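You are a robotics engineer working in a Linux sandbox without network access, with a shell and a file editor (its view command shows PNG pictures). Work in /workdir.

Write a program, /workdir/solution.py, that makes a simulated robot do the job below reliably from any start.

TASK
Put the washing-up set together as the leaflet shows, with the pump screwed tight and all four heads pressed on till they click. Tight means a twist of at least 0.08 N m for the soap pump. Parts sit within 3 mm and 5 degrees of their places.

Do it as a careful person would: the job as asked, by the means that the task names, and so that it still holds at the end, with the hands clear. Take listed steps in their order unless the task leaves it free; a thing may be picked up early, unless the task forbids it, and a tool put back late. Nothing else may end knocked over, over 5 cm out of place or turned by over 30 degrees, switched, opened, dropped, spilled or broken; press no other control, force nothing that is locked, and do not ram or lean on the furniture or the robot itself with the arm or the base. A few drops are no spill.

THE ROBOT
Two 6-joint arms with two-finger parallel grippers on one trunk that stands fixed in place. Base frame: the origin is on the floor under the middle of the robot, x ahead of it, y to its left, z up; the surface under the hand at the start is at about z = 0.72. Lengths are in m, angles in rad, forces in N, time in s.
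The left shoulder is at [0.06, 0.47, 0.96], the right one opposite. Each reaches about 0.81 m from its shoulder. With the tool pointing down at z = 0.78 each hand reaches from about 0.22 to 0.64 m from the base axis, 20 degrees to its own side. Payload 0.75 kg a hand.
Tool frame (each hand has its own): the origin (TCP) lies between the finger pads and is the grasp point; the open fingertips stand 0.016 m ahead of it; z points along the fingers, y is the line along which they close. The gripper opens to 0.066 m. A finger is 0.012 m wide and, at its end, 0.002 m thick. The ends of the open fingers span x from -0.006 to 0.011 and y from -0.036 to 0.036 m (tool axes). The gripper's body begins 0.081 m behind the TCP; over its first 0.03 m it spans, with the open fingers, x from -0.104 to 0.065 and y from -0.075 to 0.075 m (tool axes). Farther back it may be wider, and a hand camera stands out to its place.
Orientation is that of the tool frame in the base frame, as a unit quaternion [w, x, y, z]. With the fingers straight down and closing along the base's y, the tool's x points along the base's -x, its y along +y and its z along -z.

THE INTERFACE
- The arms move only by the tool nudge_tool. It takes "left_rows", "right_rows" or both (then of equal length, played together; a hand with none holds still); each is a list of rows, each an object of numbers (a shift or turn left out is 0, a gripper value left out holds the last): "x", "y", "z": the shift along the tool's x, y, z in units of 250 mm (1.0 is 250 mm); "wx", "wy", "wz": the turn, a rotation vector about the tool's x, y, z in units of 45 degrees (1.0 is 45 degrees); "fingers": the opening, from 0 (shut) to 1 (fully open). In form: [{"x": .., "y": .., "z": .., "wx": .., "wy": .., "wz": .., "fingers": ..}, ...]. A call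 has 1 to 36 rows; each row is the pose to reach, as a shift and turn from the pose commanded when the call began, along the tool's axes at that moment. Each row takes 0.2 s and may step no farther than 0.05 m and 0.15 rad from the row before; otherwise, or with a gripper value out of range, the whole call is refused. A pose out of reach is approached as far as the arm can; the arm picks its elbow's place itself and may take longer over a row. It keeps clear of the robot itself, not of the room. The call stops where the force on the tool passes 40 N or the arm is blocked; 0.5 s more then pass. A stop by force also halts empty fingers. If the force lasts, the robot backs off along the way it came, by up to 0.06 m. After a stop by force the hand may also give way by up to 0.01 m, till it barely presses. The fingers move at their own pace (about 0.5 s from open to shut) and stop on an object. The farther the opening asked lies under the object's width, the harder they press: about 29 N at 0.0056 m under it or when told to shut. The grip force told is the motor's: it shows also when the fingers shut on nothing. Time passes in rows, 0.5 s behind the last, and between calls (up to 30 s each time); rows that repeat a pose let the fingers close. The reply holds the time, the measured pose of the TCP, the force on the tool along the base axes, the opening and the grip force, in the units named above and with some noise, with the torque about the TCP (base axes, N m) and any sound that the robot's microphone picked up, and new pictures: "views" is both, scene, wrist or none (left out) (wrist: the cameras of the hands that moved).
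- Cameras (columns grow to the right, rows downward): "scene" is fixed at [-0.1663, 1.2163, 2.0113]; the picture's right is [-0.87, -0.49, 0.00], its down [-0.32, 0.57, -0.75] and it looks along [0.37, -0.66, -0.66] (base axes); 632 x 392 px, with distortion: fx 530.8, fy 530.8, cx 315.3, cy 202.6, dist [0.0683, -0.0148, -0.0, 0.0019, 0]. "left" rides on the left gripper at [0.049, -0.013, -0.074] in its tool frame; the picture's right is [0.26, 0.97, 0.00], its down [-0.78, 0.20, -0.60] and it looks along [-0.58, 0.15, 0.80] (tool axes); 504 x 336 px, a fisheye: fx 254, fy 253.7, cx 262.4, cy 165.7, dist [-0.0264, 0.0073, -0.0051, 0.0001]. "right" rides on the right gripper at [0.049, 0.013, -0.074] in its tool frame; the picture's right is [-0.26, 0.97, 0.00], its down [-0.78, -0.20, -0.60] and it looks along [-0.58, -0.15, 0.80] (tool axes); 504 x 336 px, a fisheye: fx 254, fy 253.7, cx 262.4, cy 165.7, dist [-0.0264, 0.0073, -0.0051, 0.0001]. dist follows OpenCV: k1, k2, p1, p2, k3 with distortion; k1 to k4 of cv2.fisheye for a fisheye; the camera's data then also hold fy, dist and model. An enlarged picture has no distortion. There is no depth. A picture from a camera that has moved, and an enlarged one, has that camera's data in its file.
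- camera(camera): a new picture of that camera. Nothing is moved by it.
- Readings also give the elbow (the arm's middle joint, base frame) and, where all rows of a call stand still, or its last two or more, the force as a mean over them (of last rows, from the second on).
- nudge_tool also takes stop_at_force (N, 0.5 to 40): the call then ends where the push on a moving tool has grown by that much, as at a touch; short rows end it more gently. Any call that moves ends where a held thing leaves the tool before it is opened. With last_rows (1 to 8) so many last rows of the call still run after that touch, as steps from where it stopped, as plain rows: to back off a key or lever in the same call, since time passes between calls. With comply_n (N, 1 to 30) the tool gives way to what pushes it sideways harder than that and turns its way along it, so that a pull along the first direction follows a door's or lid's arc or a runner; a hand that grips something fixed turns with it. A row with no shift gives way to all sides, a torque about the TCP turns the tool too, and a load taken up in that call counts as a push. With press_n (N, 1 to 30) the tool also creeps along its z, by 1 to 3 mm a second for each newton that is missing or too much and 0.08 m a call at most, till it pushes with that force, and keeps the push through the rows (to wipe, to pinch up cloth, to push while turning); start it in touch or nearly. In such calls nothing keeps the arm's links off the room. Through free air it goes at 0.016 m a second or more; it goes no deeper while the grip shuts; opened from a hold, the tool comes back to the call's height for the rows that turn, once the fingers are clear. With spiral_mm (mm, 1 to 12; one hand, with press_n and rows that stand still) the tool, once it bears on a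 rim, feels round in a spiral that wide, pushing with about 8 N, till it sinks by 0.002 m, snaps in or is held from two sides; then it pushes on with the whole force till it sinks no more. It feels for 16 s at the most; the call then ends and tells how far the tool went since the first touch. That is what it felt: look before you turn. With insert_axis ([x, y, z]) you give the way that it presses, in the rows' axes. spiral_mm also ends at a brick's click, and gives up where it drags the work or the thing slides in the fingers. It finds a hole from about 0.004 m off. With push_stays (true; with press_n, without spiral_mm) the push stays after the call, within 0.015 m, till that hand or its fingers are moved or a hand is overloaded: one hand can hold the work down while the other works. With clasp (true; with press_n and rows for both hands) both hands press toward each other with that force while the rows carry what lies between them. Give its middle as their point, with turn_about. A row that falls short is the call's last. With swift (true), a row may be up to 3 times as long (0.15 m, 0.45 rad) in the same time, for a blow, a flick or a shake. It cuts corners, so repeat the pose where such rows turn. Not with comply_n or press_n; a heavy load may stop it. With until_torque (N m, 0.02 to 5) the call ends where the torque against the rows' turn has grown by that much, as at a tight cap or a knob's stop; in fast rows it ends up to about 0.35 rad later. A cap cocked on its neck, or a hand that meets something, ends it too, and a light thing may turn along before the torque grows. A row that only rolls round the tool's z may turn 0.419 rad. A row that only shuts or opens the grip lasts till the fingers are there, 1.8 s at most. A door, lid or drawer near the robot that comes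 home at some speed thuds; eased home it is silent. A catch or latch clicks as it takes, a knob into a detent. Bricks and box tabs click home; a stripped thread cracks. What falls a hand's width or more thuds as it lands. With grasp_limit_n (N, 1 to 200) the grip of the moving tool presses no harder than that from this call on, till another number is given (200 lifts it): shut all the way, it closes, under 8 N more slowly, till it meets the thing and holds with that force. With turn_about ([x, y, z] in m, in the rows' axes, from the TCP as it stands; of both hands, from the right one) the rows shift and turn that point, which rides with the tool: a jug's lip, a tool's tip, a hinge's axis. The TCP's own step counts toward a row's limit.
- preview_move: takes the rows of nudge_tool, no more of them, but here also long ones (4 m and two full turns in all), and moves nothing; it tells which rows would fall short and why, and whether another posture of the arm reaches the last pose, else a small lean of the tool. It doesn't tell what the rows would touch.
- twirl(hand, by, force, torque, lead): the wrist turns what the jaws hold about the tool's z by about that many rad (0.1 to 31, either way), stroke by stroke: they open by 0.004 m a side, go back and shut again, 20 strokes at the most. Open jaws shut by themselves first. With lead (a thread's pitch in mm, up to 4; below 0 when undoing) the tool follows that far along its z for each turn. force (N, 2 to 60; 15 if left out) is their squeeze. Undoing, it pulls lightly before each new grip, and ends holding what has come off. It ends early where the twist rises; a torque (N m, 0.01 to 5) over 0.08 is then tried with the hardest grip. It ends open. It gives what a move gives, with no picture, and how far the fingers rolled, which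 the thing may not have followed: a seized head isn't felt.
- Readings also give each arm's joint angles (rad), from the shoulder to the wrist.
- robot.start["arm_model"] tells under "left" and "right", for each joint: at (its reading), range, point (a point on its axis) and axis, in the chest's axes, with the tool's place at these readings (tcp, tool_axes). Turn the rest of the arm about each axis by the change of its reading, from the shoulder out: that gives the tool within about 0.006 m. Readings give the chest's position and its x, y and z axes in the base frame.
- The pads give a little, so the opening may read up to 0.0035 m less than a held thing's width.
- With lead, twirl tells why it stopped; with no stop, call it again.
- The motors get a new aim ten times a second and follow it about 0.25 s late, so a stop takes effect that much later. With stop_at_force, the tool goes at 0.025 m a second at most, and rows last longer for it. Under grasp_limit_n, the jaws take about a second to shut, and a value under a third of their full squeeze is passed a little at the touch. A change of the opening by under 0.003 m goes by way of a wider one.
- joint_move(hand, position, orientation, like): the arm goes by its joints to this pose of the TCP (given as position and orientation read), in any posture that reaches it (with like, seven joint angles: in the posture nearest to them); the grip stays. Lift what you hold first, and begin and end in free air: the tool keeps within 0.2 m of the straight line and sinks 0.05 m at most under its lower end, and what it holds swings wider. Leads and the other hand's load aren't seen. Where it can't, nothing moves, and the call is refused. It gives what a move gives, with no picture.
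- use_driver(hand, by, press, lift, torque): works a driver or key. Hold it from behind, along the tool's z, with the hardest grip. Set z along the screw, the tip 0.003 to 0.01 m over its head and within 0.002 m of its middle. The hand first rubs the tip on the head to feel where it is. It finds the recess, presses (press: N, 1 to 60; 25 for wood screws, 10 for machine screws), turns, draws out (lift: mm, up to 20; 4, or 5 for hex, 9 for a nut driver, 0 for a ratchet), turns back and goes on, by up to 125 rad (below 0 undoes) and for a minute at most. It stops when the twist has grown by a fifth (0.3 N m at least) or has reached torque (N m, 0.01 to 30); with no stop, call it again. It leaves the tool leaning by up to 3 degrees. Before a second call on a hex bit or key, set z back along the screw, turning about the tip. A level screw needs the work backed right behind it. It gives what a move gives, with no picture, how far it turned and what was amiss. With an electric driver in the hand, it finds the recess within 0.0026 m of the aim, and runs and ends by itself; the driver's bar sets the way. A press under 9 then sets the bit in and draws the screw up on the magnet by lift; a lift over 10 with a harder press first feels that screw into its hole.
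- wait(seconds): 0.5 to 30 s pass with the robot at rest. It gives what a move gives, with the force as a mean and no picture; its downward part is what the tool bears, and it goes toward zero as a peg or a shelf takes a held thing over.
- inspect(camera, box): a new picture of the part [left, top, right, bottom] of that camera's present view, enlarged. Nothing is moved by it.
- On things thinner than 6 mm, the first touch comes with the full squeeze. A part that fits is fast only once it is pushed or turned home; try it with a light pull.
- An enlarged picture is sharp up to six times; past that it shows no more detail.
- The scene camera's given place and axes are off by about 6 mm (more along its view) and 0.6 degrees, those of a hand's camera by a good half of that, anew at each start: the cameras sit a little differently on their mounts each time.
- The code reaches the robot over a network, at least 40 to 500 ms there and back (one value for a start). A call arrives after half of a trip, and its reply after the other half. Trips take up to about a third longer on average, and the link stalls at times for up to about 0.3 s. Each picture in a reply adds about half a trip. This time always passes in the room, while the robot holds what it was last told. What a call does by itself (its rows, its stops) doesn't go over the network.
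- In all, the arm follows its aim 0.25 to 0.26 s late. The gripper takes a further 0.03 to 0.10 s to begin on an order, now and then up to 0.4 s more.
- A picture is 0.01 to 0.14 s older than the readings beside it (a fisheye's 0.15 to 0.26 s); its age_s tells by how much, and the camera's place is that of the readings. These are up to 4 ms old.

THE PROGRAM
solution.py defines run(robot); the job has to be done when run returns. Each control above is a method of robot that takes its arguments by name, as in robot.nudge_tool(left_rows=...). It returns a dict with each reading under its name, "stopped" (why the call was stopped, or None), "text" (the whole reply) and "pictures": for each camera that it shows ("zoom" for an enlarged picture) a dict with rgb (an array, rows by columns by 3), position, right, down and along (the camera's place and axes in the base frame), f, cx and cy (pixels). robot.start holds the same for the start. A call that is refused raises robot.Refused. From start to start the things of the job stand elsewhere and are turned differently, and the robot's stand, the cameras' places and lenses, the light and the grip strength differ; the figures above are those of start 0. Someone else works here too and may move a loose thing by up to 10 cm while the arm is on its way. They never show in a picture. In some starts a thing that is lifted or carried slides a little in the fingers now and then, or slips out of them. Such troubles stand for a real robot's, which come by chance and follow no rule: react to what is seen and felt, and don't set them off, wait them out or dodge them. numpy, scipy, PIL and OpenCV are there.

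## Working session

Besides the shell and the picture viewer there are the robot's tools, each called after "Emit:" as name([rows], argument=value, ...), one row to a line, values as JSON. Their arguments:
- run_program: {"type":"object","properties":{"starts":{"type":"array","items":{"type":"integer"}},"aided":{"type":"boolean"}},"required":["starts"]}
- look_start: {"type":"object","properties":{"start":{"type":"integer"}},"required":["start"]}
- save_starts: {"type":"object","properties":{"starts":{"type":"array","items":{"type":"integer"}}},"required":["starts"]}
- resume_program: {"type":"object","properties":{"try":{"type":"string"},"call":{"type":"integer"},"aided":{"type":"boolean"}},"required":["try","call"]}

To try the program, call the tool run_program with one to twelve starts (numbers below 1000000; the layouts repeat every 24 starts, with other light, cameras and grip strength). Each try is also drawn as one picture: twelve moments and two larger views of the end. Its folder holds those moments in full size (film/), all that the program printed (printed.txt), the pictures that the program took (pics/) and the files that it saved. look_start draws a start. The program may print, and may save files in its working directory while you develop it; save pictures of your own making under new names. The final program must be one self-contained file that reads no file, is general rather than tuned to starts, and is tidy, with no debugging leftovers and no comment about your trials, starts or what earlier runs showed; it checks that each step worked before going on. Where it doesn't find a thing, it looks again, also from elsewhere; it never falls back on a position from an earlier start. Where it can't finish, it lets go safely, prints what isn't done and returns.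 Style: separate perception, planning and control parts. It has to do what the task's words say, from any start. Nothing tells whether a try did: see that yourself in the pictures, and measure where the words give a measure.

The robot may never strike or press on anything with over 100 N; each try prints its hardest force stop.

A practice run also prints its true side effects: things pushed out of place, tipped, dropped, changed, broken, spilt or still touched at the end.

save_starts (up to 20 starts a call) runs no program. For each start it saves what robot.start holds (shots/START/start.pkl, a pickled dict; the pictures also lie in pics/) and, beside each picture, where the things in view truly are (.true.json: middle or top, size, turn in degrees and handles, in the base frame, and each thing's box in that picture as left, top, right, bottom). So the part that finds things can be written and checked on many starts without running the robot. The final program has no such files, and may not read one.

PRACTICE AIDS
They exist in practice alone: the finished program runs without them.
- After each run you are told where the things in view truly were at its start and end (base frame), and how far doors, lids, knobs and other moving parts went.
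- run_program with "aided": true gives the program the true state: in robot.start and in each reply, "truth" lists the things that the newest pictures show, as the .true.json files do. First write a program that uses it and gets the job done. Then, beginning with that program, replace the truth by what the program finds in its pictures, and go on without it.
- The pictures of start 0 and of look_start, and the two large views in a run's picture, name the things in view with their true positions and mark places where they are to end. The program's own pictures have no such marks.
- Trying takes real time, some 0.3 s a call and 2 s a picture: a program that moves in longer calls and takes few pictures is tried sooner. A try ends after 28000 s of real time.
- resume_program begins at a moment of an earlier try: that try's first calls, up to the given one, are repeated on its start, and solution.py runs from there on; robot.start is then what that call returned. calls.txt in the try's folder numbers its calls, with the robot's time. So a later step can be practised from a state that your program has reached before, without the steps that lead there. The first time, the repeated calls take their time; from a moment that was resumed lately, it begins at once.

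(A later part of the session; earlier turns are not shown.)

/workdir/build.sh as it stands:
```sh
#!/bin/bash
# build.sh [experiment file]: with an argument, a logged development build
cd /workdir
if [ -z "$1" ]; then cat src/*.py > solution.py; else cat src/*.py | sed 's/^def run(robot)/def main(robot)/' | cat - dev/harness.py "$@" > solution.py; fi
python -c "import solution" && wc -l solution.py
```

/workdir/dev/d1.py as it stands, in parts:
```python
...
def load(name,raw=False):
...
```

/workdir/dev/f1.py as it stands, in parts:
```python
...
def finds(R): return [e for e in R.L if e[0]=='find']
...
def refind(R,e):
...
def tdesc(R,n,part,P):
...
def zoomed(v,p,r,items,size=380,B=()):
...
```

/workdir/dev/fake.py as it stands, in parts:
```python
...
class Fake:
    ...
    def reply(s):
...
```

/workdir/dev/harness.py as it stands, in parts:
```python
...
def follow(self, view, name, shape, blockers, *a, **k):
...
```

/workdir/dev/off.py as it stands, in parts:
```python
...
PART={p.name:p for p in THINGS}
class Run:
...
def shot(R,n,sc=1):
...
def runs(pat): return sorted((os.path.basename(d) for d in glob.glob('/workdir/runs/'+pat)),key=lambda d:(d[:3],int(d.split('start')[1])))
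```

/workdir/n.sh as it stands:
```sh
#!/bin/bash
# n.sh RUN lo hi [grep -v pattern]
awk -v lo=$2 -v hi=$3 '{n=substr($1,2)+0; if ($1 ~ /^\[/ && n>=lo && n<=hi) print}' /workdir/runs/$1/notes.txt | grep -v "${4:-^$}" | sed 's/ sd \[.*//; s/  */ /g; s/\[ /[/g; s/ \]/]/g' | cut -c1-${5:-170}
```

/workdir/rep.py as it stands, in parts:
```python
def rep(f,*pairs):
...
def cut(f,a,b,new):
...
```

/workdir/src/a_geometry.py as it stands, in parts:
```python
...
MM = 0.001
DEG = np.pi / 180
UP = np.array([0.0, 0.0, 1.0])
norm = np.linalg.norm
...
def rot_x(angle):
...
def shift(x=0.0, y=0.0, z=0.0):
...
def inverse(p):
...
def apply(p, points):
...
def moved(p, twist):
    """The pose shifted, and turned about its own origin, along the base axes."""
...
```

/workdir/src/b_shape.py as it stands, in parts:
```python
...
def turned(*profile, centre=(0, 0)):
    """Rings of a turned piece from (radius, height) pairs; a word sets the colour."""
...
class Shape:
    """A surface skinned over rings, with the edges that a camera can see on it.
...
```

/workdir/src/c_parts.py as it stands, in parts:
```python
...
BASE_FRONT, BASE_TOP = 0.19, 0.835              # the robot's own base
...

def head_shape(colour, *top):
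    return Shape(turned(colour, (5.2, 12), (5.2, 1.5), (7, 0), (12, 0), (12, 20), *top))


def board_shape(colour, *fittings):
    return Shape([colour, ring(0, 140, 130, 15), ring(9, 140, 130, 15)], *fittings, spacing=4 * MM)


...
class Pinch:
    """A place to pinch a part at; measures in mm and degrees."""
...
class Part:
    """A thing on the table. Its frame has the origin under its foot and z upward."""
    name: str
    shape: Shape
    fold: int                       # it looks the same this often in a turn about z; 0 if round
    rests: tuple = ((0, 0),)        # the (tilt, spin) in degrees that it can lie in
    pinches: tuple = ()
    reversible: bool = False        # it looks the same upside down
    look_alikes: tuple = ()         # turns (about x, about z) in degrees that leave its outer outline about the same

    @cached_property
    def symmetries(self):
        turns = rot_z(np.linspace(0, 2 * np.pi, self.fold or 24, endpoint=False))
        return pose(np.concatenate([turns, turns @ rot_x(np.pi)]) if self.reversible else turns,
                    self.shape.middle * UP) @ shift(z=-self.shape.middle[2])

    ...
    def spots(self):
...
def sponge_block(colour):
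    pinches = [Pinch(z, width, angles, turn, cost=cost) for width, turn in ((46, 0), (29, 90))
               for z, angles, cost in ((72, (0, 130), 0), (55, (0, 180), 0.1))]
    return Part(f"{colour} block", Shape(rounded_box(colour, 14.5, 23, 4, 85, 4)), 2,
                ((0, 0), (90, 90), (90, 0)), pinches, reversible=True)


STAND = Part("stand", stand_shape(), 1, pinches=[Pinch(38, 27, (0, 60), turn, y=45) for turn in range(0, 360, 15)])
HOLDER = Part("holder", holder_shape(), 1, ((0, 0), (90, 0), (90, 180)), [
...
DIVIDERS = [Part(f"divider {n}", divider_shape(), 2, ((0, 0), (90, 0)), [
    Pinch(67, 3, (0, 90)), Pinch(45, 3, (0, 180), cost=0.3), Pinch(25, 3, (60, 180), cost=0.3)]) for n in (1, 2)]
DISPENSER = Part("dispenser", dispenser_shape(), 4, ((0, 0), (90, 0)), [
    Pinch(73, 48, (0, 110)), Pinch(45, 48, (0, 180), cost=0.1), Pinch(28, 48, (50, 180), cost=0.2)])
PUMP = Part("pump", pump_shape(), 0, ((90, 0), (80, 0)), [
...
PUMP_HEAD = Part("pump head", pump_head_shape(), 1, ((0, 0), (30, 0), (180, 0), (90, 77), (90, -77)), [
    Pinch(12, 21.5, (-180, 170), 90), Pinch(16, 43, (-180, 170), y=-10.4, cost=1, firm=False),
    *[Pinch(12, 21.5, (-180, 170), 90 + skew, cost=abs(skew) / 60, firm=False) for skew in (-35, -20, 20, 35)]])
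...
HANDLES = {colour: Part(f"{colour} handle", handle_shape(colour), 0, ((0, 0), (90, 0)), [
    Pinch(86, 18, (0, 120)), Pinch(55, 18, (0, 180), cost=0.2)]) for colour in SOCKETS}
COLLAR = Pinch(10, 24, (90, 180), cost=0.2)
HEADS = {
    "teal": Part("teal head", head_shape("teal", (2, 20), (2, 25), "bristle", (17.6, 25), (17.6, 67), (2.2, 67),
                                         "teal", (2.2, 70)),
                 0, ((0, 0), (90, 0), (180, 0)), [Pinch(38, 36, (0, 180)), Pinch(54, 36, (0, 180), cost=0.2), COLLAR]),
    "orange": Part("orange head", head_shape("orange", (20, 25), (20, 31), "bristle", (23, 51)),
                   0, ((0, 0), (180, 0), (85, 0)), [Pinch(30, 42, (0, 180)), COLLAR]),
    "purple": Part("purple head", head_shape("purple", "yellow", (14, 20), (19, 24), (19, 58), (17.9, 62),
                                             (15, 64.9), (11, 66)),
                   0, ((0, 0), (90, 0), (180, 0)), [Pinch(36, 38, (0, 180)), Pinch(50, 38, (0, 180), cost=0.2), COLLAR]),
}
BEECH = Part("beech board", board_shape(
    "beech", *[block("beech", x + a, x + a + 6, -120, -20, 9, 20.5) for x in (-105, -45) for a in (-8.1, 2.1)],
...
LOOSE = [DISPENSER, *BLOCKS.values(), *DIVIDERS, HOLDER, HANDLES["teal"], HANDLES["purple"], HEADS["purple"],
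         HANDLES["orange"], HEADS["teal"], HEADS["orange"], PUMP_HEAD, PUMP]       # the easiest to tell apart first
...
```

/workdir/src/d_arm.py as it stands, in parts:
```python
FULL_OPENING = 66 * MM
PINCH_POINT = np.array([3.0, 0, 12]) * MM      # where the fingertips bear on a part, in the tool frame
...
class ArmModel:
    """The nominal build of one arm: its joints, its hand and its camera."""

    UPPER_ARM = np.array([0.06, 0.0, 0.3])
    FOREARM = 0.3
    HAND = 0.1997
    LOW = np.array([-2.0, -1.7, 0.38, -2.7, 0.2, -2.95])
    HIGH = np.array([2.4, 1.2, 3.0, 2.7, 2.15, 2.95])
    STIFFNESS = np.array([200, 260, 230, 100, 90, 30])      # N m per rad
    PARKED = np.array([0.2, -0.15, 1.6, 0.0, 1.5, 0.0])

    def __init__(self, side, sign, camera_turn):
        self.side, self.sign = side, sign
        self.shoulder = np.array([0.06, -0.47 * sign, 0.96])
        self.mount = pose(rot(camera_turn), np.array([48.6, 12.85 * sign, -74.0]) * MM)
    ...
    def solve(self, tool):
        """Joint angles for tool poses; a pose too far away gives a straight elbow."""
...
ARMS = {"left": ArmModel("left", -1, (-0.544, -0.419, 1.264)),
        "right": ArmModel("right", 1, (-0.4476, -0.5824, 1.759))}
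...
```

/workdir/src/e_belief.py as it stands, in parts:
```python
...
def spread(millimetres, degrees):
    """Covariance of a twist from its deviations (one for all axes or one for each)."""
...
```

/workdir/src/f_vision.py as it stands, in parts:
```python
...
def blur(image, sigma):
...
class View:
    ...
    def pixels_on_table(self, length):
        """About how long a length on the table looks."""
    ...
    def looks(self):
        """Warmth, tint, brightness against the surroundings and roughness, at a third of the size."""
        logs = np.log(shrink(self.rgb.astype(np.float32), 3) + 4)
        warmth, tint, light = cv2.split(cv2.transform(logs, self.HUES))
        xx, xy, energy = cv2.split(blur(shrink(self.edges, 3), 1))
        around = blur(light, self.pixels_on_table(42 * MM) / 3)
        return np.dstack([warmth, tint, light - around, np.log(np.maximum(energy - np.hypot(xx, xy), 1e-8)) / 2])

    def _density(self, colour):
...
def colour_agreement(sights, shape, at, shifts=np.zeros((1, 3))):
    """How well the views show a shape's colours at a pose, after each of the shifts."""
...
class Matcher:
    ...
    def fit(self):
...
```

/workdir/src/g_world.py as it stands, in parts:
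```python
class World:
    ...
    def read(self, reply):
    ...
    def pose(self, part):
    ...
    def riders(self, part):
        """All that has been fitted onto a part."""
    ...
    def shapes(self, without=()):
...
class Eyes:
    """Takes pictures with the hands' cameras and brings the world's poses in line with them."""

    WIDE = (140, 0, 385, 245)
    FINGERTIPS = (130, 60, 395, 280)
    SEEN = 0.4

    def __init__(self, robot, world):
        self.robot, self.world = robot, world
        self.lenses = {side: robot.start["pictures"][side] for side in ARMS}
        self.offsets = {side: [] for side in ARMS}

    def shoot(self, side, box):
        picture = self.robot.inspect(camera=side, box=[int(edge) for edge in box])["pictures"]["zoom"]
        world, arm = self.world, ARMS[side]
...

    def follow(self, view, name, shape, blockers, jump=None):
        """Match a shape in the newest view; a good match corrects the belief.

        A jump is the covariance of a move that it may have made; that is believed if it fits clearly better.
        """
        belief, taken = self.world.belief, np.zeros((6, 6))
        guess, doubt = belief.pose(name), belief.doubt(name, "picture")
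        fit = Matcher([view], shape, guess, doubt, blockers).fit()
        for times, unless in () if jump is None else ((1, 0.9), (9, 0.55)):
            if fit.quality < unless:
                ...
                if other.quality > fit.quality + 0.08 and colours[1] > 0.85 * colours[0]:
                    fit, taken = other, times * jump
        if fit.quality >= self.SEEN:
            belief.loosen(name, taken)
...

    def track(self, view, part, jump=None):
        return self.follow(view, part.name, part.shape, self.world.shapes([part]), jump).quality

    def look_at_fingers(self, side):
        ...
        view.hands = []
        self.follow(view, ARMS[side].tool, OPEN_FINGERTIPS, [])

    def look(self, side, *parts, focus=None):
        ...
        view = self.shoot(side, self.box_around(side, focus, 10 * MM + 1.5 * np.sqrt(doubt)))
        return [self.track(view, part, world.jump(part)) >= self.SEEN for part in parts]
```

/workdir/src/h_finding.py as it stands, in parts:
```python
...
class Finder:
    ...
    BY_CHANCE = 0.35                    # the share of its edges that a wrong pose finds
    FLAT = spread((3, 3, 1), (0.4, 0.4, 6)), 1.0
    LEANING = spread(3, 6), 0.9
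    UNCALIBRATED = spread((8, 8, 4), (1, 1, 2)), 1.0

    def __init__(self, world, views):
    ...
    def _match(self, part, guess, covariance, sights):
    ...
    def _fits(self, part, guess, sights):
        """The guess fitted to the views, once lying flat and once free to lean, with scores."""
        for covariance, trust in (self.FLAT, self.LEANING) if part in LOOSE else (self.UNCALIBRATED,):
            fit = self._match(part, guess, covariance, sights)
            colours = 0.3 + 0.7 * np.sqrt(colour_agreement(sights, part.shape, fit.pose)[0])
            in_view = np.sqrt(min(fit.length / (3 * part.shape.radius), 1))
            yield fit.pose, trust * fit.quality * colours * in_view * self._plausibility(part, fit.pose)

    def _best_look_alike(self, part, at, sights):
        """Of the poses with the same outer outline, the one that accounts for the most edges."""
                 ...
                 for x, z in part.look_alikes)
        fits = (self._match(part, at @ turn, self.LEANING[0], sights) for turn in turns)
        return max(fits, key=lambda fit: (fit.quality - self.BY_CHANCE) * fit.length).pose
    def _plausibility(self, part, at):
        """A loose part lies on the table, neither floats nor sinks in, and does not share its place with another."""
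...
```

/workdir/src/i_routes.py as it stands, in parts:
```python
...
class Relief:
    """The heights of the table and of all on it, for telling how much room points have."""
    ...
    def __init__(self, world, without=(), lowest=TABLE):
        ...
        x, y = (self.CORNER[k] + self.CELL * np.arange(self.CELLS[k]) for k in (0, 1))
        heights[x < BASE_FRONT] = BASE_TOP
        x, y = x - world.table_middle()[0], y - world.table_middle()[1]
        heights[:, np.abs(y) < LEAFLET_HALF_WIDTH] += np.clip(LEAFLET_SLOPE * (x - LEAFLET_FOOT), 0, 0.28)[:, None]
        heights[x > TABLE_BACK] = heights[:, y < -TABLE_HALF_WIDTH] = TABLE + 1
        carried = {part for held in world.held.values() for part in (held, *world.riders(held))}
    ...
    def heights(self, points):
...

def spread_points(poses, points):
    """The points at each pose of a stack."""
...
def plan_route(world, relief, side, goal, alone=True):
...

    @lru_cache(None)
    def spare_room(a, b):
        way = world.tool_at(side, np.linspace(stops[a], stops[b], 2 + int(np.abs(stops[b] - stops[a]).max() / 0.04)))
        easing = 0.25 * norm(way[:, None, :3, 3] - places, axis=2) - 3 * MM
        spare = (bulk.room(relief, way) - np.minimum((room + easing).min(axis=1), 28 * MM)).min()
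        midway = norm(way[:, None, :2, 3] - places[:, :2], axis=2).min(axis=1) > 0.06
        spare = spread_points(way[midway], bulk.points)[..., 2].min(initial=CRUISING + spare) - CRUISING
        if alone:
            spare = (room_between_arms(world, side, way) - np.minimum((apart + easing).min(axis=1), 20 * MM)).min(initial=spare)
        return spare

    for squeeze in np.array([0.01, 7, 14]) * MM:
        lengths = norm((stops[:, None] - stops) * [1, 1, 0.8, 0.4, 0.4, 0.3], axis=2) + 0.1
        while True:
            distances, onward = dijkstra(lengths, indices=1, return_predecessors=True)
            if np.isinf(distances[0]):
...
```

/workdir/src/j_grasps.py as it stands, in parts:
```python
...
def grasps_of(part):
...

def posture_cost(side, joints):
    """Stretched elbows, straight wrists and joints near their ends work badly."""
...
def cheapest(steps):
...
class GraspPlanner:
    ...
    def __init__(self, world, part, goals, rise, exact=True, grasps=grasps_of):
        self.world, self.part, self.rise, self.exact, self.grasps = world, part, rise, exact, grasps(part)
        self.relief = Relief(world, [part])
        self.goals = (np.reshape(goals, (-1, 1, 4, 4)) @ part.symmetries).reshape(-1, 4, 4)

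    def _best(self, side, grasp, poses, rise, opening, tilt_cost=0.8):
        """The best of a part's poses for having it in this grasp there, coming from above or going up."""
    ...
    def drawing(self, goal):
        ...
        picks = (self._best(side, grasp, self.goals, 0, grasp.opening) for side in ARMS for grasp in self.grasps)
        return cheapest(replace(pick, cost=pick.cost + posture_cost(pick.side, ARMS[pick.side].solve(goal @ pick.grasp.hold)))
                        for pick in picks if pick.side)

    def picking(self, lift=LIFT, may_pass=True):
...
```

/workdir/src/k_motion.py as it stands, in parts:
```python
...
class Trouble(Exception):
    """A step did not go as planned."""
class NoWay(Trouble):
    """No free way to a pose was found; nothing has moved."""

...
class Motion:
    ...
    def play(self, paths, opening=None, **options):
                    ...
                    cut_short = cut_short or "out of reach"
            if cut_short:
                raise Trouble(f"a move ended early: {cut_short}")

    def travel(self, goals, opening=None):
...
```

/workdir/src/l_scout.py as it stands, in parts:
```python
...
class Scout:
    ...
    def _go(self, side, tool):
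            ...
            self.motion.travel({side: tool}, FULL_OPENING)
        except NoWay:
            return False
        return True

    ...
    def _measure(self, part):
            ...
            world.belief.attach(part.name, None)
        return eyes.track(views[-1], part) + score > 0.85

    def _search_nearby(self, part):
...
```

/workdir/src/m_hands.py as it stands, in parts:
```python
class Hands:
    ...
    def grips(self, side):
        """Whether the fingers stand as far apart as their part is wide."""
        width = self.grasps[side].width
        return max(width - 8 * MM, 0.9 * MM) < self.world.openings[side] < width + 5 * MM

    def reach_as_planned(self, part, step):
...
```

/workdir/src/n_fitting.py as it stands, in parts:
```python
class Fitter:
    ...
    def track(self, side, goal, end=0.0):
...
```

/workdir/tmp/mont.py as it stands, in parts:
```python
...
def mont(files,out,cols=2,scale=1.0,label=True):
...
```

```bash
cd /workdir && python - <<'EOF'
from rep import *
rep('f','''        around = blur(light, self.pixels_on_table(42 * MM) / 3)
        return np.dstack([warmth, tint, light - around, np.log(np.maximum(energy - np.hypot(xx, xy), 1e-8)) / 2])
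''','''        scale = self.pixels_on_table(1 * MM)
        roughness = np.log(max(scale, 1) * np.maximum(energy - np.hypot(xx, xy), 1e-8)) / 2
        return np.dstack([warmth, tint, light - blur(light, 14 * scale), roughness])
''')
EOF
(python tmp/t2.py | tail -1 > tmp/o0.txt 2>&1 &  python dev/d6.py 1 > tmp/o1.txt 2>&1; wait); cat tmp/o0.txt tmp/o1.txt
```

```text
{'stand': [71, 68, 74, 61, 70, 49, 62, 68, 70, 63], 'holder': [48, 55, 51, 50, 51, 42, 48, 55, 46], 'divider 1': [55, 57, 57, 54, 57, 56, 55, 53], 'divider 2': [54, 59, 49, 61, 45, 62, 51, 52], 'dispenser': [55, 62, 58, 61, 60, 58, 50, 62, 56], 'pump': [44, 59, 49, 56, 55, 58, 54, 58, 44], 'pump head': [42, 47, 39, 49, 51], 'blue block': [75, 84, 86, 86, 85, 85, 86, 86], 'pink block': [81, 80, 80, 82, 80, 81, 72], 'teal handle': [63, 46, 70, 65, 69, 63], 'orange handle': [61, 61, 72, 63, 65, 67, 59], 'purple handle': [62, 61, 70, 68, 66, 62], 'teal head': [65, 59, 61, 64, 25, 58, 73], 'orange head': [72, 71, 64, 77, 70], 'purple head': [65, 66, 64, 63, 59]}
1 31 s 55/25 46/18 65/0 82/38 76/0 63/0 64/0 56/45 71/0 70/0 74/0 69/0 76/42 75/0 61/44 54/37
3 24 s 49/29 45/20 66/0 80/0 60/0 62/0 62/30 58/47 66/0 66/0 72/0 70/0 72/0 72/0 65/59 65/0
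7 26 s 51/30 49/23 64/0 78/0 77/0 68/0 59/0 58/49 74/0 75/21 73/49 74/19 70/42 83/0 54/50 70/0
9 26 s 45/33 44/21 61/37 85/0 77/0 69/0 60/0 48/41 69/0 64/0 77/0 !!orange handle(10,0)0/34 69/0 68/0 64/53 58/0
13 33 s 53/32 40/14 61/38 85/0 65/0 57/0 59/0 51/43 63/0 66/0 77/0 67/0 66/46 81/0 47/42 65/0
18 17 s 59/29 44/14 67/39 80/0 70/45 62/0 62/0 54/64 71/0 73/16 69/0 75/0 73/0 78/0 64/55 55/0
```

```bash
cd /workdir && grep -n "STATE pink" runs/028_start17/notes.txt; ./n.sh 028_start17 700 800 "swing\|view" 150 | awk '/STATE pink/{f=1} f' | head -48; python dev/q2.py 028_start17 600 900 pink
```

```text
683:[631] STATE pink block cpu 133 real 961
600(186 454 734 y-147 t90) 638(223 490 734 y-111 t90)
```

```bash
cd /workdir && ./n.sh 028_start17 631 662 "swing\|view" 130 | head -40; cat > tmp/t.py <<'EOF'
exec(open('/workdir/dev/f1.py').read())
ims=[]
for name in runs('020*')+runs('028*'):
    R=Run(name)
    for e in finds(R):
        if e[2]=='teal head' and len(e[4])==2 and e[3][1]<.45:
            (P,s),F=refind(R,e);print(name,e[1],s,tdesc(R,e[1],PART[e[2]],P));part=PART[e[2]]
            for v in F.views: ims.append(zoomed(v,apply(P,part.shape.middle),part.shape.radius*1.6,[(part.shape,P)],280))
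R=Run('028_start17')
for n in [n for n in R.shots if 631<n<650][:6]: ims.append(cv2.resize(shot(R,n),(280,280)))
mont(ims,'/workdir/tmp/a.png',4)
EOF
python tmp/t.py
```

```text
[631] see r holder q 0.7 sur 1.18 d [-0.12 0.18 0.22 0.05 -0.01 0.03]
[631] see r blue block q 0.91 sur 1.76 d [0.13 0.03 0.35 0.14 0.02 -0.2]
[631] FITTED blue block [1. 0.5 0.2] [0.1 -0. 0.4]
[631] STATE pink block cpu 133 real 961
[632] ROUTE left 41 0.14
[637] FIND pink block 2 0.83 [712 305 736] tilt 90 yaw -94 true-err [4. -12. 2.] tilt 90 yaw 179.0
[637] see l pink block q 0.94 sur 0.08 d [-0.08 -0.2 -0.23 0.27 -0.22 0.16]
[637] PLAN pink block exact 2.9 l p[0 0 72] a50 t40
[639] see l pink block q 0.42 sur 9.63 d [11.44 13.18 6.82 -0.61 -1.67 -0.35]
[640] line l miss [0.91 -1.73 -2.17] [0.1 0.1 -0.2] z 778.55 F [-12.6, 3.6, 4.9]
[641] line l miss [-0.67 -1.91 -0.24] [0.1 0.1 -0.3] z 776.62 F [-11.1, 4.4, 5.2]
[641] lower to 29.72 h 29.66 lat [-0.63 -1.92 -0.28]
[642] line l miss [-0.85 0.58 -0.48] [-0.1 -0.4 0.1] z 776.64 F [-14.0, 4.6, 2.7]
[643] line l miss [1.35 0.45 0.72] [-0.2 -0.1 0.2] z 765.55 F [-13.5, 3.3, 5.3]
[644] line l miss [-0.72 2.37 -0.] [0.1 0.4 0.3] z 756.77 F [-15.6, 5.0, 5.0]
[645] line l miss [-1.03 -1.36 -0.57] [0.1 -0.1 -0.5] z 754.86 F [-15.2, 5.0, 4.2]
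[645] lower to 0.0 h -0.11 lat [-0.96 -1.37 -0.65]
[646] see l pink block q 0.52 sur 18.04 d [4.48 5.32 4.53 -0.06 5.74 -0.71]
[647] line l miss [-0.37 -0.37 1.02] [-0.4 0.1 -0.2] z 756.96 F [-18.9, 4.9, 4.2]
[648] grip left 0.0 -> 0.0 23.0
[648] TROUBLE the fingers did not get hold of the pink block
[649] grip left 54.0 -> 54.0 0.0
[650] line l miss [0.92 -1.15 1.71] [0.2 -0.3 -0.2] z 790.21 F [18.0, -3.2, -6.8]
[651] STATE stand cpu 136 real 985
[655] FIND stand 2 0.66 [341 31 720] tilt 0 yaw -34 true-err [-1. -6. 1.] tilt 0 yaw -34.0
[655] see l stand q 0.84 sur 0.14 d [0.07 0.01 0.07 0.02 0.02 0.02]
[659] FIND pink block 2 0.61 [848 298 735] tilt 90 yaw -155 true-err [5. -14. 1.] tilt 90 yaw -145.0
[659] see l pink block q 0.93 sur 0.17 d [-0.31 0.4 0.36 0.1 0.01 0.]
[659] PLAN pink block exact none
[659] PLAN pink block aside none
[659] PLAN pink block aside none
[659] TROUBLE the pink block cannot be gripped where it lies
[660] STATE stand cpu 144 real 1008
020_start2 570 0.24685606911165153 err [ 6. -6. -1.] tilt 11/0 yaw 4/-17.0
```

View /workdir/tmp/a.png

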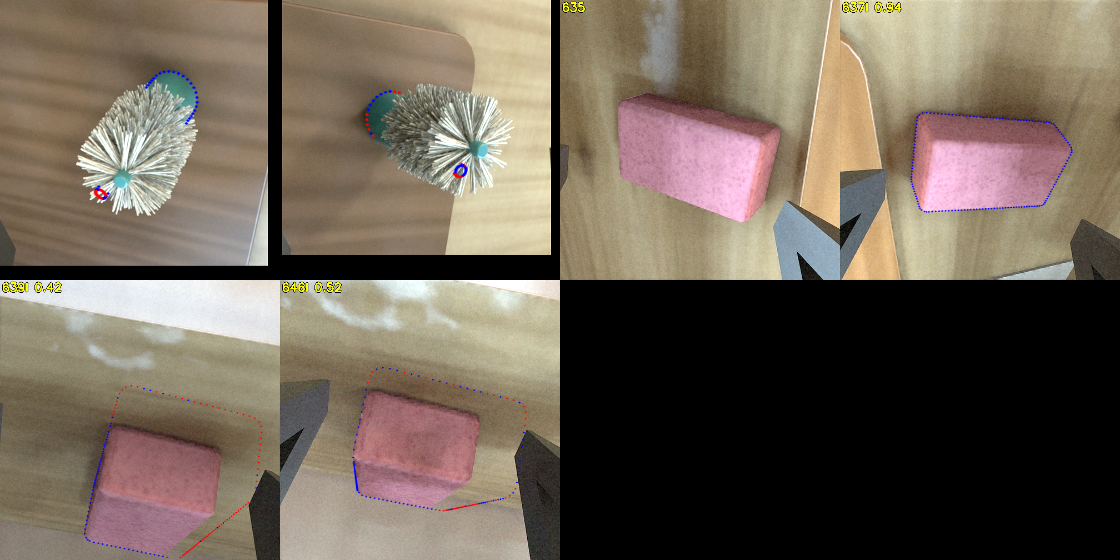

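```bash
cd /workdir && ls shots | tr '\n' ' '; cat > tmp/t.py <<'EOF'
import glob,json,numpy as np,pickle,os
S=np.array([[.06,.47],[.06,-.47]])
for d in sorted(glob.glob('/workdir/shots/*'),key=lambda s:int(s.split('/')[-1])):
    f=glob.glob(d+'/**/*scene*.true.json',recursive=True)
    if not f: continue
    T=json.load(open(f[0]));T=T if isinstance(T,list) else T.get('things') or T.get('truth')
    o=[(np.linalg.norm(S-t['centre'][:2],axis=1).min(),t['name'],t.get('tilt'),t['centre']) for t in T if 'centre' in t and 'leaflet' not in t['name'] and 'board' not in t['name']]
    print(d.split('/')[-1],[(round(r,2),n[:14],ti) for r,n,ti,c in sorted(o,reverse=True) if r>.63])
for d in sorted(glob.glob('/workdir/runs/0*')):
    if not os.path.exists(d+'/log.pkl') or d.split('/')[-1]<'015': continue
    L=pickle.load(open(d+'/log.pkl','rb'));last={};hand=None
    for e in L:
        if e[0]!='call': continue
        if 'left_position' in e[4]: hand=np.array([e[4]['left_position'],e[4]['right_position']]);op=[e[4]['left_gripper_width'],e[4]['right_gripper_width']]
        for t in e[4].get('truth') or []:
            if 'divider' in t['name'] or 'centre' not in t: continue
            c=np.array(t['centre']);p=last.get(t['name'])
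            if p is not None and p[1] and np.linalg.norm(c-p[0])>.02 and abs(c[2]-p[0][2])<.02: print(d[14:],e[1],t['name'],p[0],c,round(np.linalg.norm(c-p[0]),3),np.linalg.norm(S-c[:2],axis=1).min().round(2))
            last[t['name']]=[c,True if p is None else p[1]]
        for k,p in last.items():
            if np.linalg.norm(hand-p[0],axis=1).min()<(.04 if 'stand' not in k and 'holder' not in k else .08): p[1]=False
EOF
python tmp/t.py 2>&1 | sed 's/np.float64//g'
```

```text
0 1 10 11 12 13 14 15 16 17 18 19 2 3 4 5 6 7 8 9 0 [((0.68), 'orange tipped ', 0), ((0.66), 'purple tipped ', 0), ((0.64), 'teal tipped br', 0)]
1 [((0.69), 'soap pump', 88), ((0.69), 'purple sponge ', 0), ((0.68), 'teal bottle br', 0), ((0.67), 'white sponge h', 7), ((0.66), 'pink sponge bl', 0)]
2 [((0.66), 'soap pump', 90)]
3 [((0.67), 'white sponge h', 6), ((0.67), 'stone sink sta', 0), ((0.63), 'orange tipped ', 0)]
4 [((0.72), 'teal bottle br', 90), ((0.7), 'pump head', 0), ((0.66), 'white sponge h', 0), ((0.65), 'green soap dis', 0)]
5 [((0.67), 'stone sink sta', 0), ((0.63), 'orange tipped ', 0)]
6 [((0.66), 'white sponge h', 6), ((0.63), 'orange tipped ', 0)]
7 [((0.7), 'soap pump', 90), ((0.69), 'teal bottle br', 0)]
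8 [((0.74), 'purple sponge ', 0), ((0.68), 'soap pump', 90), ((0.67), 'white sponge h', 0), ((0.66), 'orange tipped ', 0), ((0.66), 'green soap dis', 0), ((0.65), 'purple tipped ', 0), ((0.64), 'teal tipped br', 0)]
9 [((0.73), 'white sponge h', 6), ((0.66), 'orange tipped ', 0), ((0.65), 'purple tipped ', 0), ((0.64), 'teal tipped br', 0)]
10 [((0.66), 'stone sink sta', 0), ((0.63), 'orange tipped ', 0)]
11 [((0.67), 'white sponge h', 7), ((0.66), 'stone sink sta', 0), ((0.63), 'orange tipped ', 0)]
12 [((0.7), 'purple sponge ', 0), ((0.65), 'orange tipped ', 0), ((0.64), 'purple tipped ', 0), ((0.64), 'teal tipped br', 0)]
13 [((0.67), 'stone sink sta', 0), ((0.65), 'white sponge h', 14), ((0.63), 'orange tipped ', 0)]
14 [((0.71), 'pink sponge bl', 0), ((0.64), 'white sponge h', 0)]
15 [((0.71), 'white sponge h', 4), ((0.66), 'stone sink sta', 0), ((0.63), 'orange tipped ', 0)]
16 [((0.66), 'stone sink sta', 0), ((0.63), 'orange tipped ', 0)]
17 [((0.71), 'pink sponge bl', 90)]
18 [((0.72), 'pink sponge bl', 0), ((0.63), 'orange tipped ', 0)]
19 [((0.7), 'soap pump', 90), ((0.63), 'orange tipped ', 0)]
018_start4 79 pink sponge block [ 0.423 -0.071  0.793] [ 0.513 -0.447  0.801] 0.387 0.45
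018_start4 116 stone sink stand [ 0.548 -0.111  0.748] [ 0.557 -0.065  0.747] 0.047 0.64
019_start3 203 soap pump [0.411 0.334 0.745] [0.397 0.35  0.749] 0.022 0.36
019_start3 204 soap pump [0.397 0.35  0.749] [0.364 0.392 0.735] 0.055 0.31
019_start3 208 beech drying board [ 0.394 -0.018  0.817] [0.415 0.009 0.804] 0.037 0.58
019_start4 89 stone sink stand [ 0.548 -0.111  0.748] [ 0.554 -0.082  0.748] 0.03 0.63
019_start4 96 pink sponge block [ 0.426 -0.068  0.803] [ 0.516 -0.446  0.805] 0.389 0.46
019_start4 314 soap pump [0.454 0.225 0.747] [0.325 0.403 0.736] 0.22 0.27
019_start4 314 beech drying board [0.531 0.191 0.753] [0.539 0.194 0.772] 0.021 0.55
019_start4 315 soap pump [0.325 0.403 0.736] [0.311 0.419 0.736] 0.021 0.26
019_start4 316 soap pump [0.311 0.419 0.736] [0.25  0.489 0.736] 0.093 0.19
020_start0 142 soap pump [0.56  0.457 0.736] [0.597 0.483 0.736] 0.045 0.54
020_start2 291 soap pump [0.699 0.305 0.772] [0.516 0.427 0.767] 0.22 0.46
020_start4 85 pink sponge block [ 0.426 -0.067  0.802] [ 0.517 -0.447  0.805] 0.391 0.46
021_start0 376 stone sink stand [0.373 0.003 0.748] [0.345 0.028 0.748] 0.038 0.53
021_start0 376 white sponge holder [0.66 0.41 0.76] [0.369 0.041 0.763] 0.47 0.53
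022_start0 376 stone sink stand [0.373 0.003 0.748] [0.345 0.028 0.748] 0.038 0.53
022_start0 376 white sponge holder [0.66 0.41 0.76] [0.369 0.041 0.763] 0.47 0.53
023_start0 376 stone sink stand [0.373 0.003 0.748] [0.345 0.028 0.748] 0.038 0.53
023_start0 376 white sponge holder [0.66 0.41 0.76] [0.369 0.041 0.763] 0.47 0.53
024_start0 376 stone sink stand [0.373 0.003 0.748] [0.345 0.028 0.748] 0.038 0.53
024_start0 376 white sponge holder [0.66 0.41 0.76] [0.369 0.041 0.763] 0.47 0.53
025_start0 376 stone sink stand [0.373 0.003 0.748] [0.345 0.028 0.748] 0.038 0.53
025_start0 376 white sponge holder [0.66 0.41 0.76] [0.369 0.04  0.763] 0.471 0.53
026_start0 376 stone sink stand [0.373 0.003 0.748] [0.345 0.028 0.748] 0.038 0.53
026_start0 376 white sponge holder [0.66 0.41 0.76] [0.369 0.041 0.763] 0.47 0.53
028_start1 320 soap pump [0.665 0.139 0.781] [0.545 0.249 0.778] 0.163 0.53
028_start13 81 soap pump [0.347 0.123 0.735] [0.341 0.176 0.735] 0.053 0.41
028_start13 82 soap pump [0.341 0.176 0.735] [0.338 0.201 0.736] 0.025 0.39
028_start13 83 soap pump [0.338 0.201 0.736] [0.333 0.235 0.736] 0.034 0.36
028_start13 88 blue scouring block [0.417 0.098 0.802] [0.52  0.492 0.791] 0.407 0.46
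028_start17 638 pink sponge block [0.75  0.31  0.734] [0.801 0.319 0.734] 0.052 0.76
028_start3 548 pump head [0.548 0.462 0.73 ] [0.475 0.528 0.73 ] 0.098 0.42
```

```bash
cd /workdir && python - <<'EOF'
from rep import *
rep('h','np.sqrt(min(fit.length / (3 * part.shape.radius), 1))','min(fit.length / part.shape.radius, 1)')
EOF
cat > tmp/t3.py <<'EOF'
import glob,re,numpy as np
Q={}
for f in glob.glob('/workdir/runs/028*/notes.txt'):
    for l in open(f):
        m=re.search(r'see . (.*) q ([\d.]+) sur ([\d.]+)',l)
        if m: Q.setdefault(m[1],[]).append((float(m[2]),f.split('start')[1].split('/')[0],l.split()[0],float(m[3])))
for k,v in Q.items(): v.sort();print(k,len(v),np.percentile([a[0] for a in v],[5,25,50]).round(2),' '.join(f"{a[0]}s{a[1]}{a[2]}" for a in v[:7]))
EOF
python tmp/t3.py; python dev/f2.py 020_start2 'teal head'
```

```text
left tool 12 [0.92 0.92 0.93] 0.92s1[40] 0.92s13[37] 0.92s3[37] 0.92s3[40] 0.92s9[40] 0.93s17[37] 0.93s17[40]
stand 212 [0.72 0.77 0.81] 0.49s7[760] 0.49s7[765] 0.51s7[750] 0.56s1[829] 0.57s1[807] 0.57s1[823] 0.71s7[831]
right tool 12 [0.85 0.87 0.88] 0.85s1[55] 0.85s17[52] 0.86s7[55] 0.87s17[55] 0.88s3[52] 0.88s7[52] 0.89s1[52]
dispenser 174 [0.68 0.76 0.84] 0.63s3[307] 0.64s17[281] 0.64s9[137] 0.66s3[337] 0.66s3[361] 0.66s7[86] 0.67s3[308]
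holder 295 [0.55 0.63 0.7 ] 0.35s9[208] 0.46s3[801] 0.51s3[1059] 0.51s3[1104] 0.51s3[1126] 0.52s3[1106] 0.53s17[150]
divider 1 48 [0.7  0.75 0.78] 0.65s1[200] 0.7s3[238] 0.7s7[196] 0.71s1[181] 0.71s3[244] 0.71s7[178] 0.73s7[201]
beech board 8 [0.76 0.79 0.8 ] 0.75s3[213] 0.77s17[185] 0.8s1[171] 0.8s7[172] 0.81s17[236] 0.84s1[226] 0.84s7[221]
divider 2 48 [0.69 0.76 0.8 ] 0.63s3[289] 0.66s7[207] 0.68s7[227] 0.7s1[212] 0.7s7[248] 0.72s1[247] 0.73s3[288]
pump 125 [0.59 0.66 0.7 ] 0.45s3[374] 0.55s17[580] 0.57s7[428] 0.58s1[482] 0.58s7[511] 0.59s3[644] 0.59s7[609]
pump head 62 [0.57 0.65 0.71] 0.54s1[593] 0.56s17[563] 0.57s1[591] 0.57s1[610] 0.57s3[627] 0.57s7[595] 0.58s3[591]
blue block 182 [0.82 0.88 0.93] 0.0s3[1051] 0.0s3[1142] 0.0s3[959] 0.71s3[1079] 0.75s3[1077] 0.76s3[986] 0.8s3[1050]
pink block 61 [0.8  0.88 0.91] 0.42s17[639] 0.52s17[646] 0.79s3[839] 0.8s3[1414] 0.83s3[1153] 0.83s3[859] 0.83s3[866]
teal handle 48 [0.84 0.86 0.88] 0.78s7[750] 0.83s1[767] 0.84s3[1173] 0.84s3[1194] 0.85s3[1159] 0.85s7[759] 0.85s7[765]
orange handle 50 [0.78 0.85 0.87] 0.48s9[69] 0.69s7[789] 0.77s1[807] 0.79s3[1231] 0.79s7[785] 0.83s7[801] 0.83s7[806]
purple handle 49 [0.79 0.85 0.88] 0.75s7[831] 0.77s7[848] 0.78s1[849] 0.81s7[847] 0.81s7[856] 0.82s1[853] 0.82s7[827]
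teal head 36 [0.69 0.76 0.84] 0.67s3[1320] 0.69s3[75] 0.69s7[899] 0.71s3[1285] 0.73s3[1319] 0.74s1[917] 0.75s1[916]
orange head 32 [0.77 0.86 0.9 ] 0.0s7[907] 0.76s1[955] 0.77s7[952] 0.81s3[1359] 0.82s3[1358] 0.85s3[1339] 0.85s7[953]
purple head 36 [0.76 0.81 0.85] 0.74s7[958] 0.75s7[992] 0.76s7[1007] 0.77s7[1006] 0.79s1[978] 0.79s3[1380] 0.79s3[1401]
020_start2 65 teal head 22 0.44->0.34 CHANGED err [12. -8.  0.] tilt 0/0 yaw 0/-17.0
020_start2 570 teal head 2 0.38->0.38 same err [ 6. -6. -1.] tilt 11/0 yaw 4/-17.0
```

```bash
cd /workdir && python - <<'EOF'
from rep import *
rep('h','''    FLAT = spread((3, 3, 1), (0.4, 0.4, 6)), 1.0
    LEANING = spread(3, 6), 0.9
    UNCALIBRATED = spread((8, 8, 4), (1, 1, 2)), 1.0
''','''    FLAT = spread((3, 3, 1), (0.4, 0.4, 6))
    LEANING = spread(3, 6)
    UNCALIBRATED = spread((8, 8, 4), (1, 1, 2))
''','self.LEANING[0]','self.LEANING')
cut('h','''        """The guess fitted to the views, once''','''    def _best_look''','''        """The guess fitted to the views, lying flat and free to lean, with scores; freedom flatters a short outline."""
        for covariance in (self.FLAT, self.LEANING) if part in LOOSE else (self.UNCALIBRATED,):
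            fit = self._match(part, guess, covariance, sights)
            flattery = np.interp(fit.length / part.shape.radius, (1, 4), (0.3, 0.1)) * (covariance is self.LEANING)
            colours = 0.3 + 0.7 * np.sqrt(colour_agreement(sights, part.shape, fit.pose)[0])
            yield fit.pose, (1 - flattery) * fit.quality * colours * self._plausibility(part, fit.pose)

''')
# per-part clarity
rep('c','''    reversible: bool = False ''','''    clarity: float = 0.4            # the least share of its edges that a picture of it shows
    reversible: bool = False ''',
'pinches, reversible=True)','pinches, clarity=0.6, reversible=True)',
'''Pinch(25, 3, (60, 180), cost=0.3)]) for n in (1, 2)]''','''Pinch(25, 3, (60, 180), cost=0.3)], clarity=0.5)
    for n in (1, 2)]''',
'Pinch(28, 48, (50, 180), cost=0.2)])','Pinch(28, 48, (50, 180), cost=0.2)], clarity=0.48)',
'Pinch(55, 18, (0, 180), cost=0.2)]) for','Pinch(55, 18, (0, 180), cost=0.2)], clarity=0.55) for')
cut('c','COLLAR = Pinch','BEECH = Part','''HEADS = {
    "teal": brush_head("teal", 90, [Pinch(38, 36, (0, 180)), Pinch(54, 36, (0, 180), cost=0.2)],
                       (2, 20), (2, 25), "bristle", (17.6, 25), (17.6, 67), (2.2, 67), "teal", (2.2, 70)),
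    "orange": brush_head("orange", 85, [Pinch(30, 42, (0, 180))], (20, 25), (20, 31), "bristle", (23, 51)),
    "purple": brush_head("purple", 90, [Pinch(36, 38, (0, 180)), Pinch(50, 38, (0, 180), cost=0.2)],
                         "yellow", (14, 20), (19, 24), (19, 58), (17.9, 62), (15, 64.9), (11, 66)),
}
''')
cut('c','def head_shape','def board_shape','')
rep('c','''STAND = Part("stand"''','''def brush_head(colour, lying_tilt, pinches, *top):
    shape = Shape(turned(colour, (5.2, 12), (5.2, 1.5), (7, 0), (12, 0), (12, 20), *top))
    return Part(f"{colour} head", shape, 0, ((0, 0), (lying_tilt, 0), (180, 0)),
                [*pinches, Pinch(10, 24, (90, 180), cost=0.2)], clarity=0.5)


STAND = Part("stand"''')
rep('g','''    SEEN = 0.4
''','','def follow(self, view, name, shape, blockers, jump=None):','def follow(self, view, name, shape, blockers, clarity, jump=None):',
'((1, 0.9), (9, 0.55))','((1, 0.9), (9, clarity + 0.15))','if fit.quality >= self.SEEN:','if fit.quality >= clarity:',
'self.world.shapes([part]), jump).quality','self.world.shapes([part]), part.clarity, jump).quality',
'OPEN_FINGERTIPS, [])','OPEN_FINGERTIPS, [], 0.5)','>= self.SEEN for part','>= part.clarity for part')
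rep('l','''        return eyes.track(views[-1], part) + score > 0.85
''','''        return eyes.track(views[-1], part) + score > part.clarity + 0.45
''','''        except NoWay:
            return False
''','''        except NoWay:
            return False
''')
rep('d','LOW = np.array([-2.0, -1.7,','LOW = np.array([-2.0, -0.33,')
# the robot's own body
rep('i','''        heights[x < BASE_FRONT] = BASE_TOP
''','''        heights[x < BASE_FRONT] = BASE_TOP
        for arm in ARMS.values():
            heights[np.hypot(x[:, None] - arm.shoulder[0], y - arm.shoulder[1]) < 0.1] = arm.shoulder[2] + 0.08
''')
rep('k','''    """No free way to a pose was found; nothing has moved."""''','''    """There is no free way to a pose; nothing has been touched."""''',
'''            if cut_short:
                raise Trouble(f"a move ended early: {cut_short}")
''','''            if cut_short:
                raise (Trouble if self.reply["stopped"] else NoWay)(f"a move ended early: {cut_short}")
''')
# grasps
cut('j','''@lru_cache(None)
def makeshift_grasps_of''','def posture_cost','''@lru_cache(None)
def makeshift_grasps_of(part):
    """Shallow and slanting pinches, for getting a part out of an awkward or far spot."""
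    grasps = []
    for grasp, slant in itertools.product(grasps_of(part), (0, -12, 12, -28, 28)):
        hold = grasp.hold @ shift(*PINCH_POINT) @ pose(rot_x(slant * DEG)) @ shift(*-PINCH_POINT - 2 * MM * UP)
        x, y, z = apply(inverse(hold), part.spots[0]).T
        passed = np.abs(y[(np.abs(x - PINCH_POINT[0]) < 6 * MM) & (np.abs(y) < 45 * MM) & (z < 16 * MM)])
        spare = max(2 * passed.max(initial=0) - grasp.width, 0) + 8 * MM
        if grasp.width + spare < FULL_OPENING + 8 * MM:
            grasps.append(replace(grasp, hold=hold, cost=grasp.cost + 1 + abs(slant) / 15, firm=False, spare=spare))
    return grasps


''')
rep('j','''        self.relief = Relief(world, [part])
        self.goals''','''        self.relief = (SpoutRelief if PUMP_HEAD in world.riders(part) else Relief)(world, [part])
        self.goals''','''        return cheapest(replace(pick, cost=pick.cost + posture_cost(pick.side, ARMS[pick.side].solve(goal @ pick.grasp.hold)))
                        for pick in picks if pick.side)
''','''        return cheapest(replace(pick, cost=pick.cost + self._best(pick.side, pick.grasp, goal[None], 0, pick.grasp.opening).cost)
                        for pick in picks if pick.side)
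''')
rep('i','''def spread_points(''','''class SpoutRelief(Relief):
    """A relief in which the room under the pump head's spout counts as free."""

    def __init__(self, world, without):
        super().__init__(world, [*without, PUMP_HEAD])
        self.head = cKDTree(apply(world.pose(PUMP_HEAD), PUMP_HEAD.spots[0]))

    def room(self, points, beside_only=False):
        return np.minimum(super().room(points, beside_only), self.head.query(points, distance_upper_bound=0.05)[0] - 6 * MM)


def spread_points(''')
rep('m','''        width = self.grasps[side].width
        return max(width - 8 * MM, 0.9 * MM) < self.world.openings[side] < width + 5 * MM
''','''        grasp = self.grasps[side]
        return max(grasp.width - 8 * MM, 0.9 * MM) < self.world.openings[side] < max(grasp.width + 5 * MM, grasp.opening - 9 * MM)
''')
EOF
./build.sh; ./n.sh 028_start3 600 760 "see\|line\|grip\|swing\|view" 130 | head -50
```

```text
2727 solution.py
[608] lower to 15.0 h 15.75 lat [-3.4 -1.14 -0.03]
[614] CAUGHT to 6.0 h 8.78 lat [-0.99 1.98 0.01]
[619] lower to 15.0 h 14.31 lat [1.29 -0.35 0.01]
[624] CAUGHT to 6.0 h 9.46 lat [-0.22 1.2 0.01]
[629] lower to 15.0 h 14.84 lat [-0.81 -1.84 -0.02]
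[638] lower to 6.0 h 6.2 lat [0.02 -0.48 -0.]
[640] TEXT nudge_tool None ['heard: snap', 'hardest press of base, trunk or arm so far: 35 N']
[640] lower to 0.0 h 0.59 lat [-0.78 0.52 -0.]
[642] PRESSED
[644] FITTED pump head [0.1 1.4 0.9] [0.9 -2. 0.4]
[649] CHECK dispenser 2 [2.2 -1.3 -0.] [0.2 0.1 0.]
[649] PLAN dispenser exact none
[649] STATE blue block cpu 111 real 1079
[654] FIND blue block 2 0.84 [300 412 734] tilt 90 yaw 164 true-err [-2. 3. 0.] tilt 90 yaw 15.0
[654] PLAN blue block exact 2.0 l p[0 0 72] a70 t20
[657] lower to 28.83 h 28.53 lat [-0.07 2.56 -0.18]
[661] lower to 0.0 h -1.09 lat [0.29 0.84 -0.17]
[667] HANDOVER 1.8 r p[0 0 13] a180 t44
[673] lower to 25.0 h 25.36 lat [0.76 1.19 1.7]
[676] lower to 0.0 h -1.17 lat [0.83 -0.96 -0.25]
[689] lower to 83.0 h 83.61 lat [-0.01 1.25 0.03]
[693] lower to 74.0 h 74.75 lat [-0.16 -0.07 -0.]
[694] lower to 63.0 h 62.52 lat [-0.81 0.56 0.]
[697] lower to 54.0 h 52.65 lat [0.16 0.32 0.01]
[701] lower to 8.0 h 7.74 lat [-0.2 0.09 -0.]
[705] lower to 0.3 h 1.06 lat [0.52 -0.84 -0.01]
[709] FITTED blue block [-1.6 1.3 -0.] [-0.9 -0.1 0.4]
[709] PLAN blue block exact 0.5 r p[0 0 72] a0 t1
[714] lower to 25.0 h 23.85 lat [-0.08 0.47 0.]
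[716] lower to 0.0 h 0.14 lat [0.38 0.19 0.]
[720] ADJUST blue block
[726] lower to 8.0 h 3.98 lat [0.34 0.34 -0.]
[738] lower to 0.3 h 1.21 lat [-0.42 -0.28 -0.]
[742] FITTED blue block [1.8 -0.4 0.3] [0. 0.2 0.6]
[742] PLAN blue block exact 0.4 r p[0 0 72] a0 t0
[747] lower to 25.0 h 24.04 lat [-0.01 0.71 -0.]
[749] lower to 0.0 h -1.12 lat [0.65 -0.3 0.]
[753] ADJUST blue block
[759] lower to 8.0 h 3.16 lat [1.93 -1.04 0.04]
```

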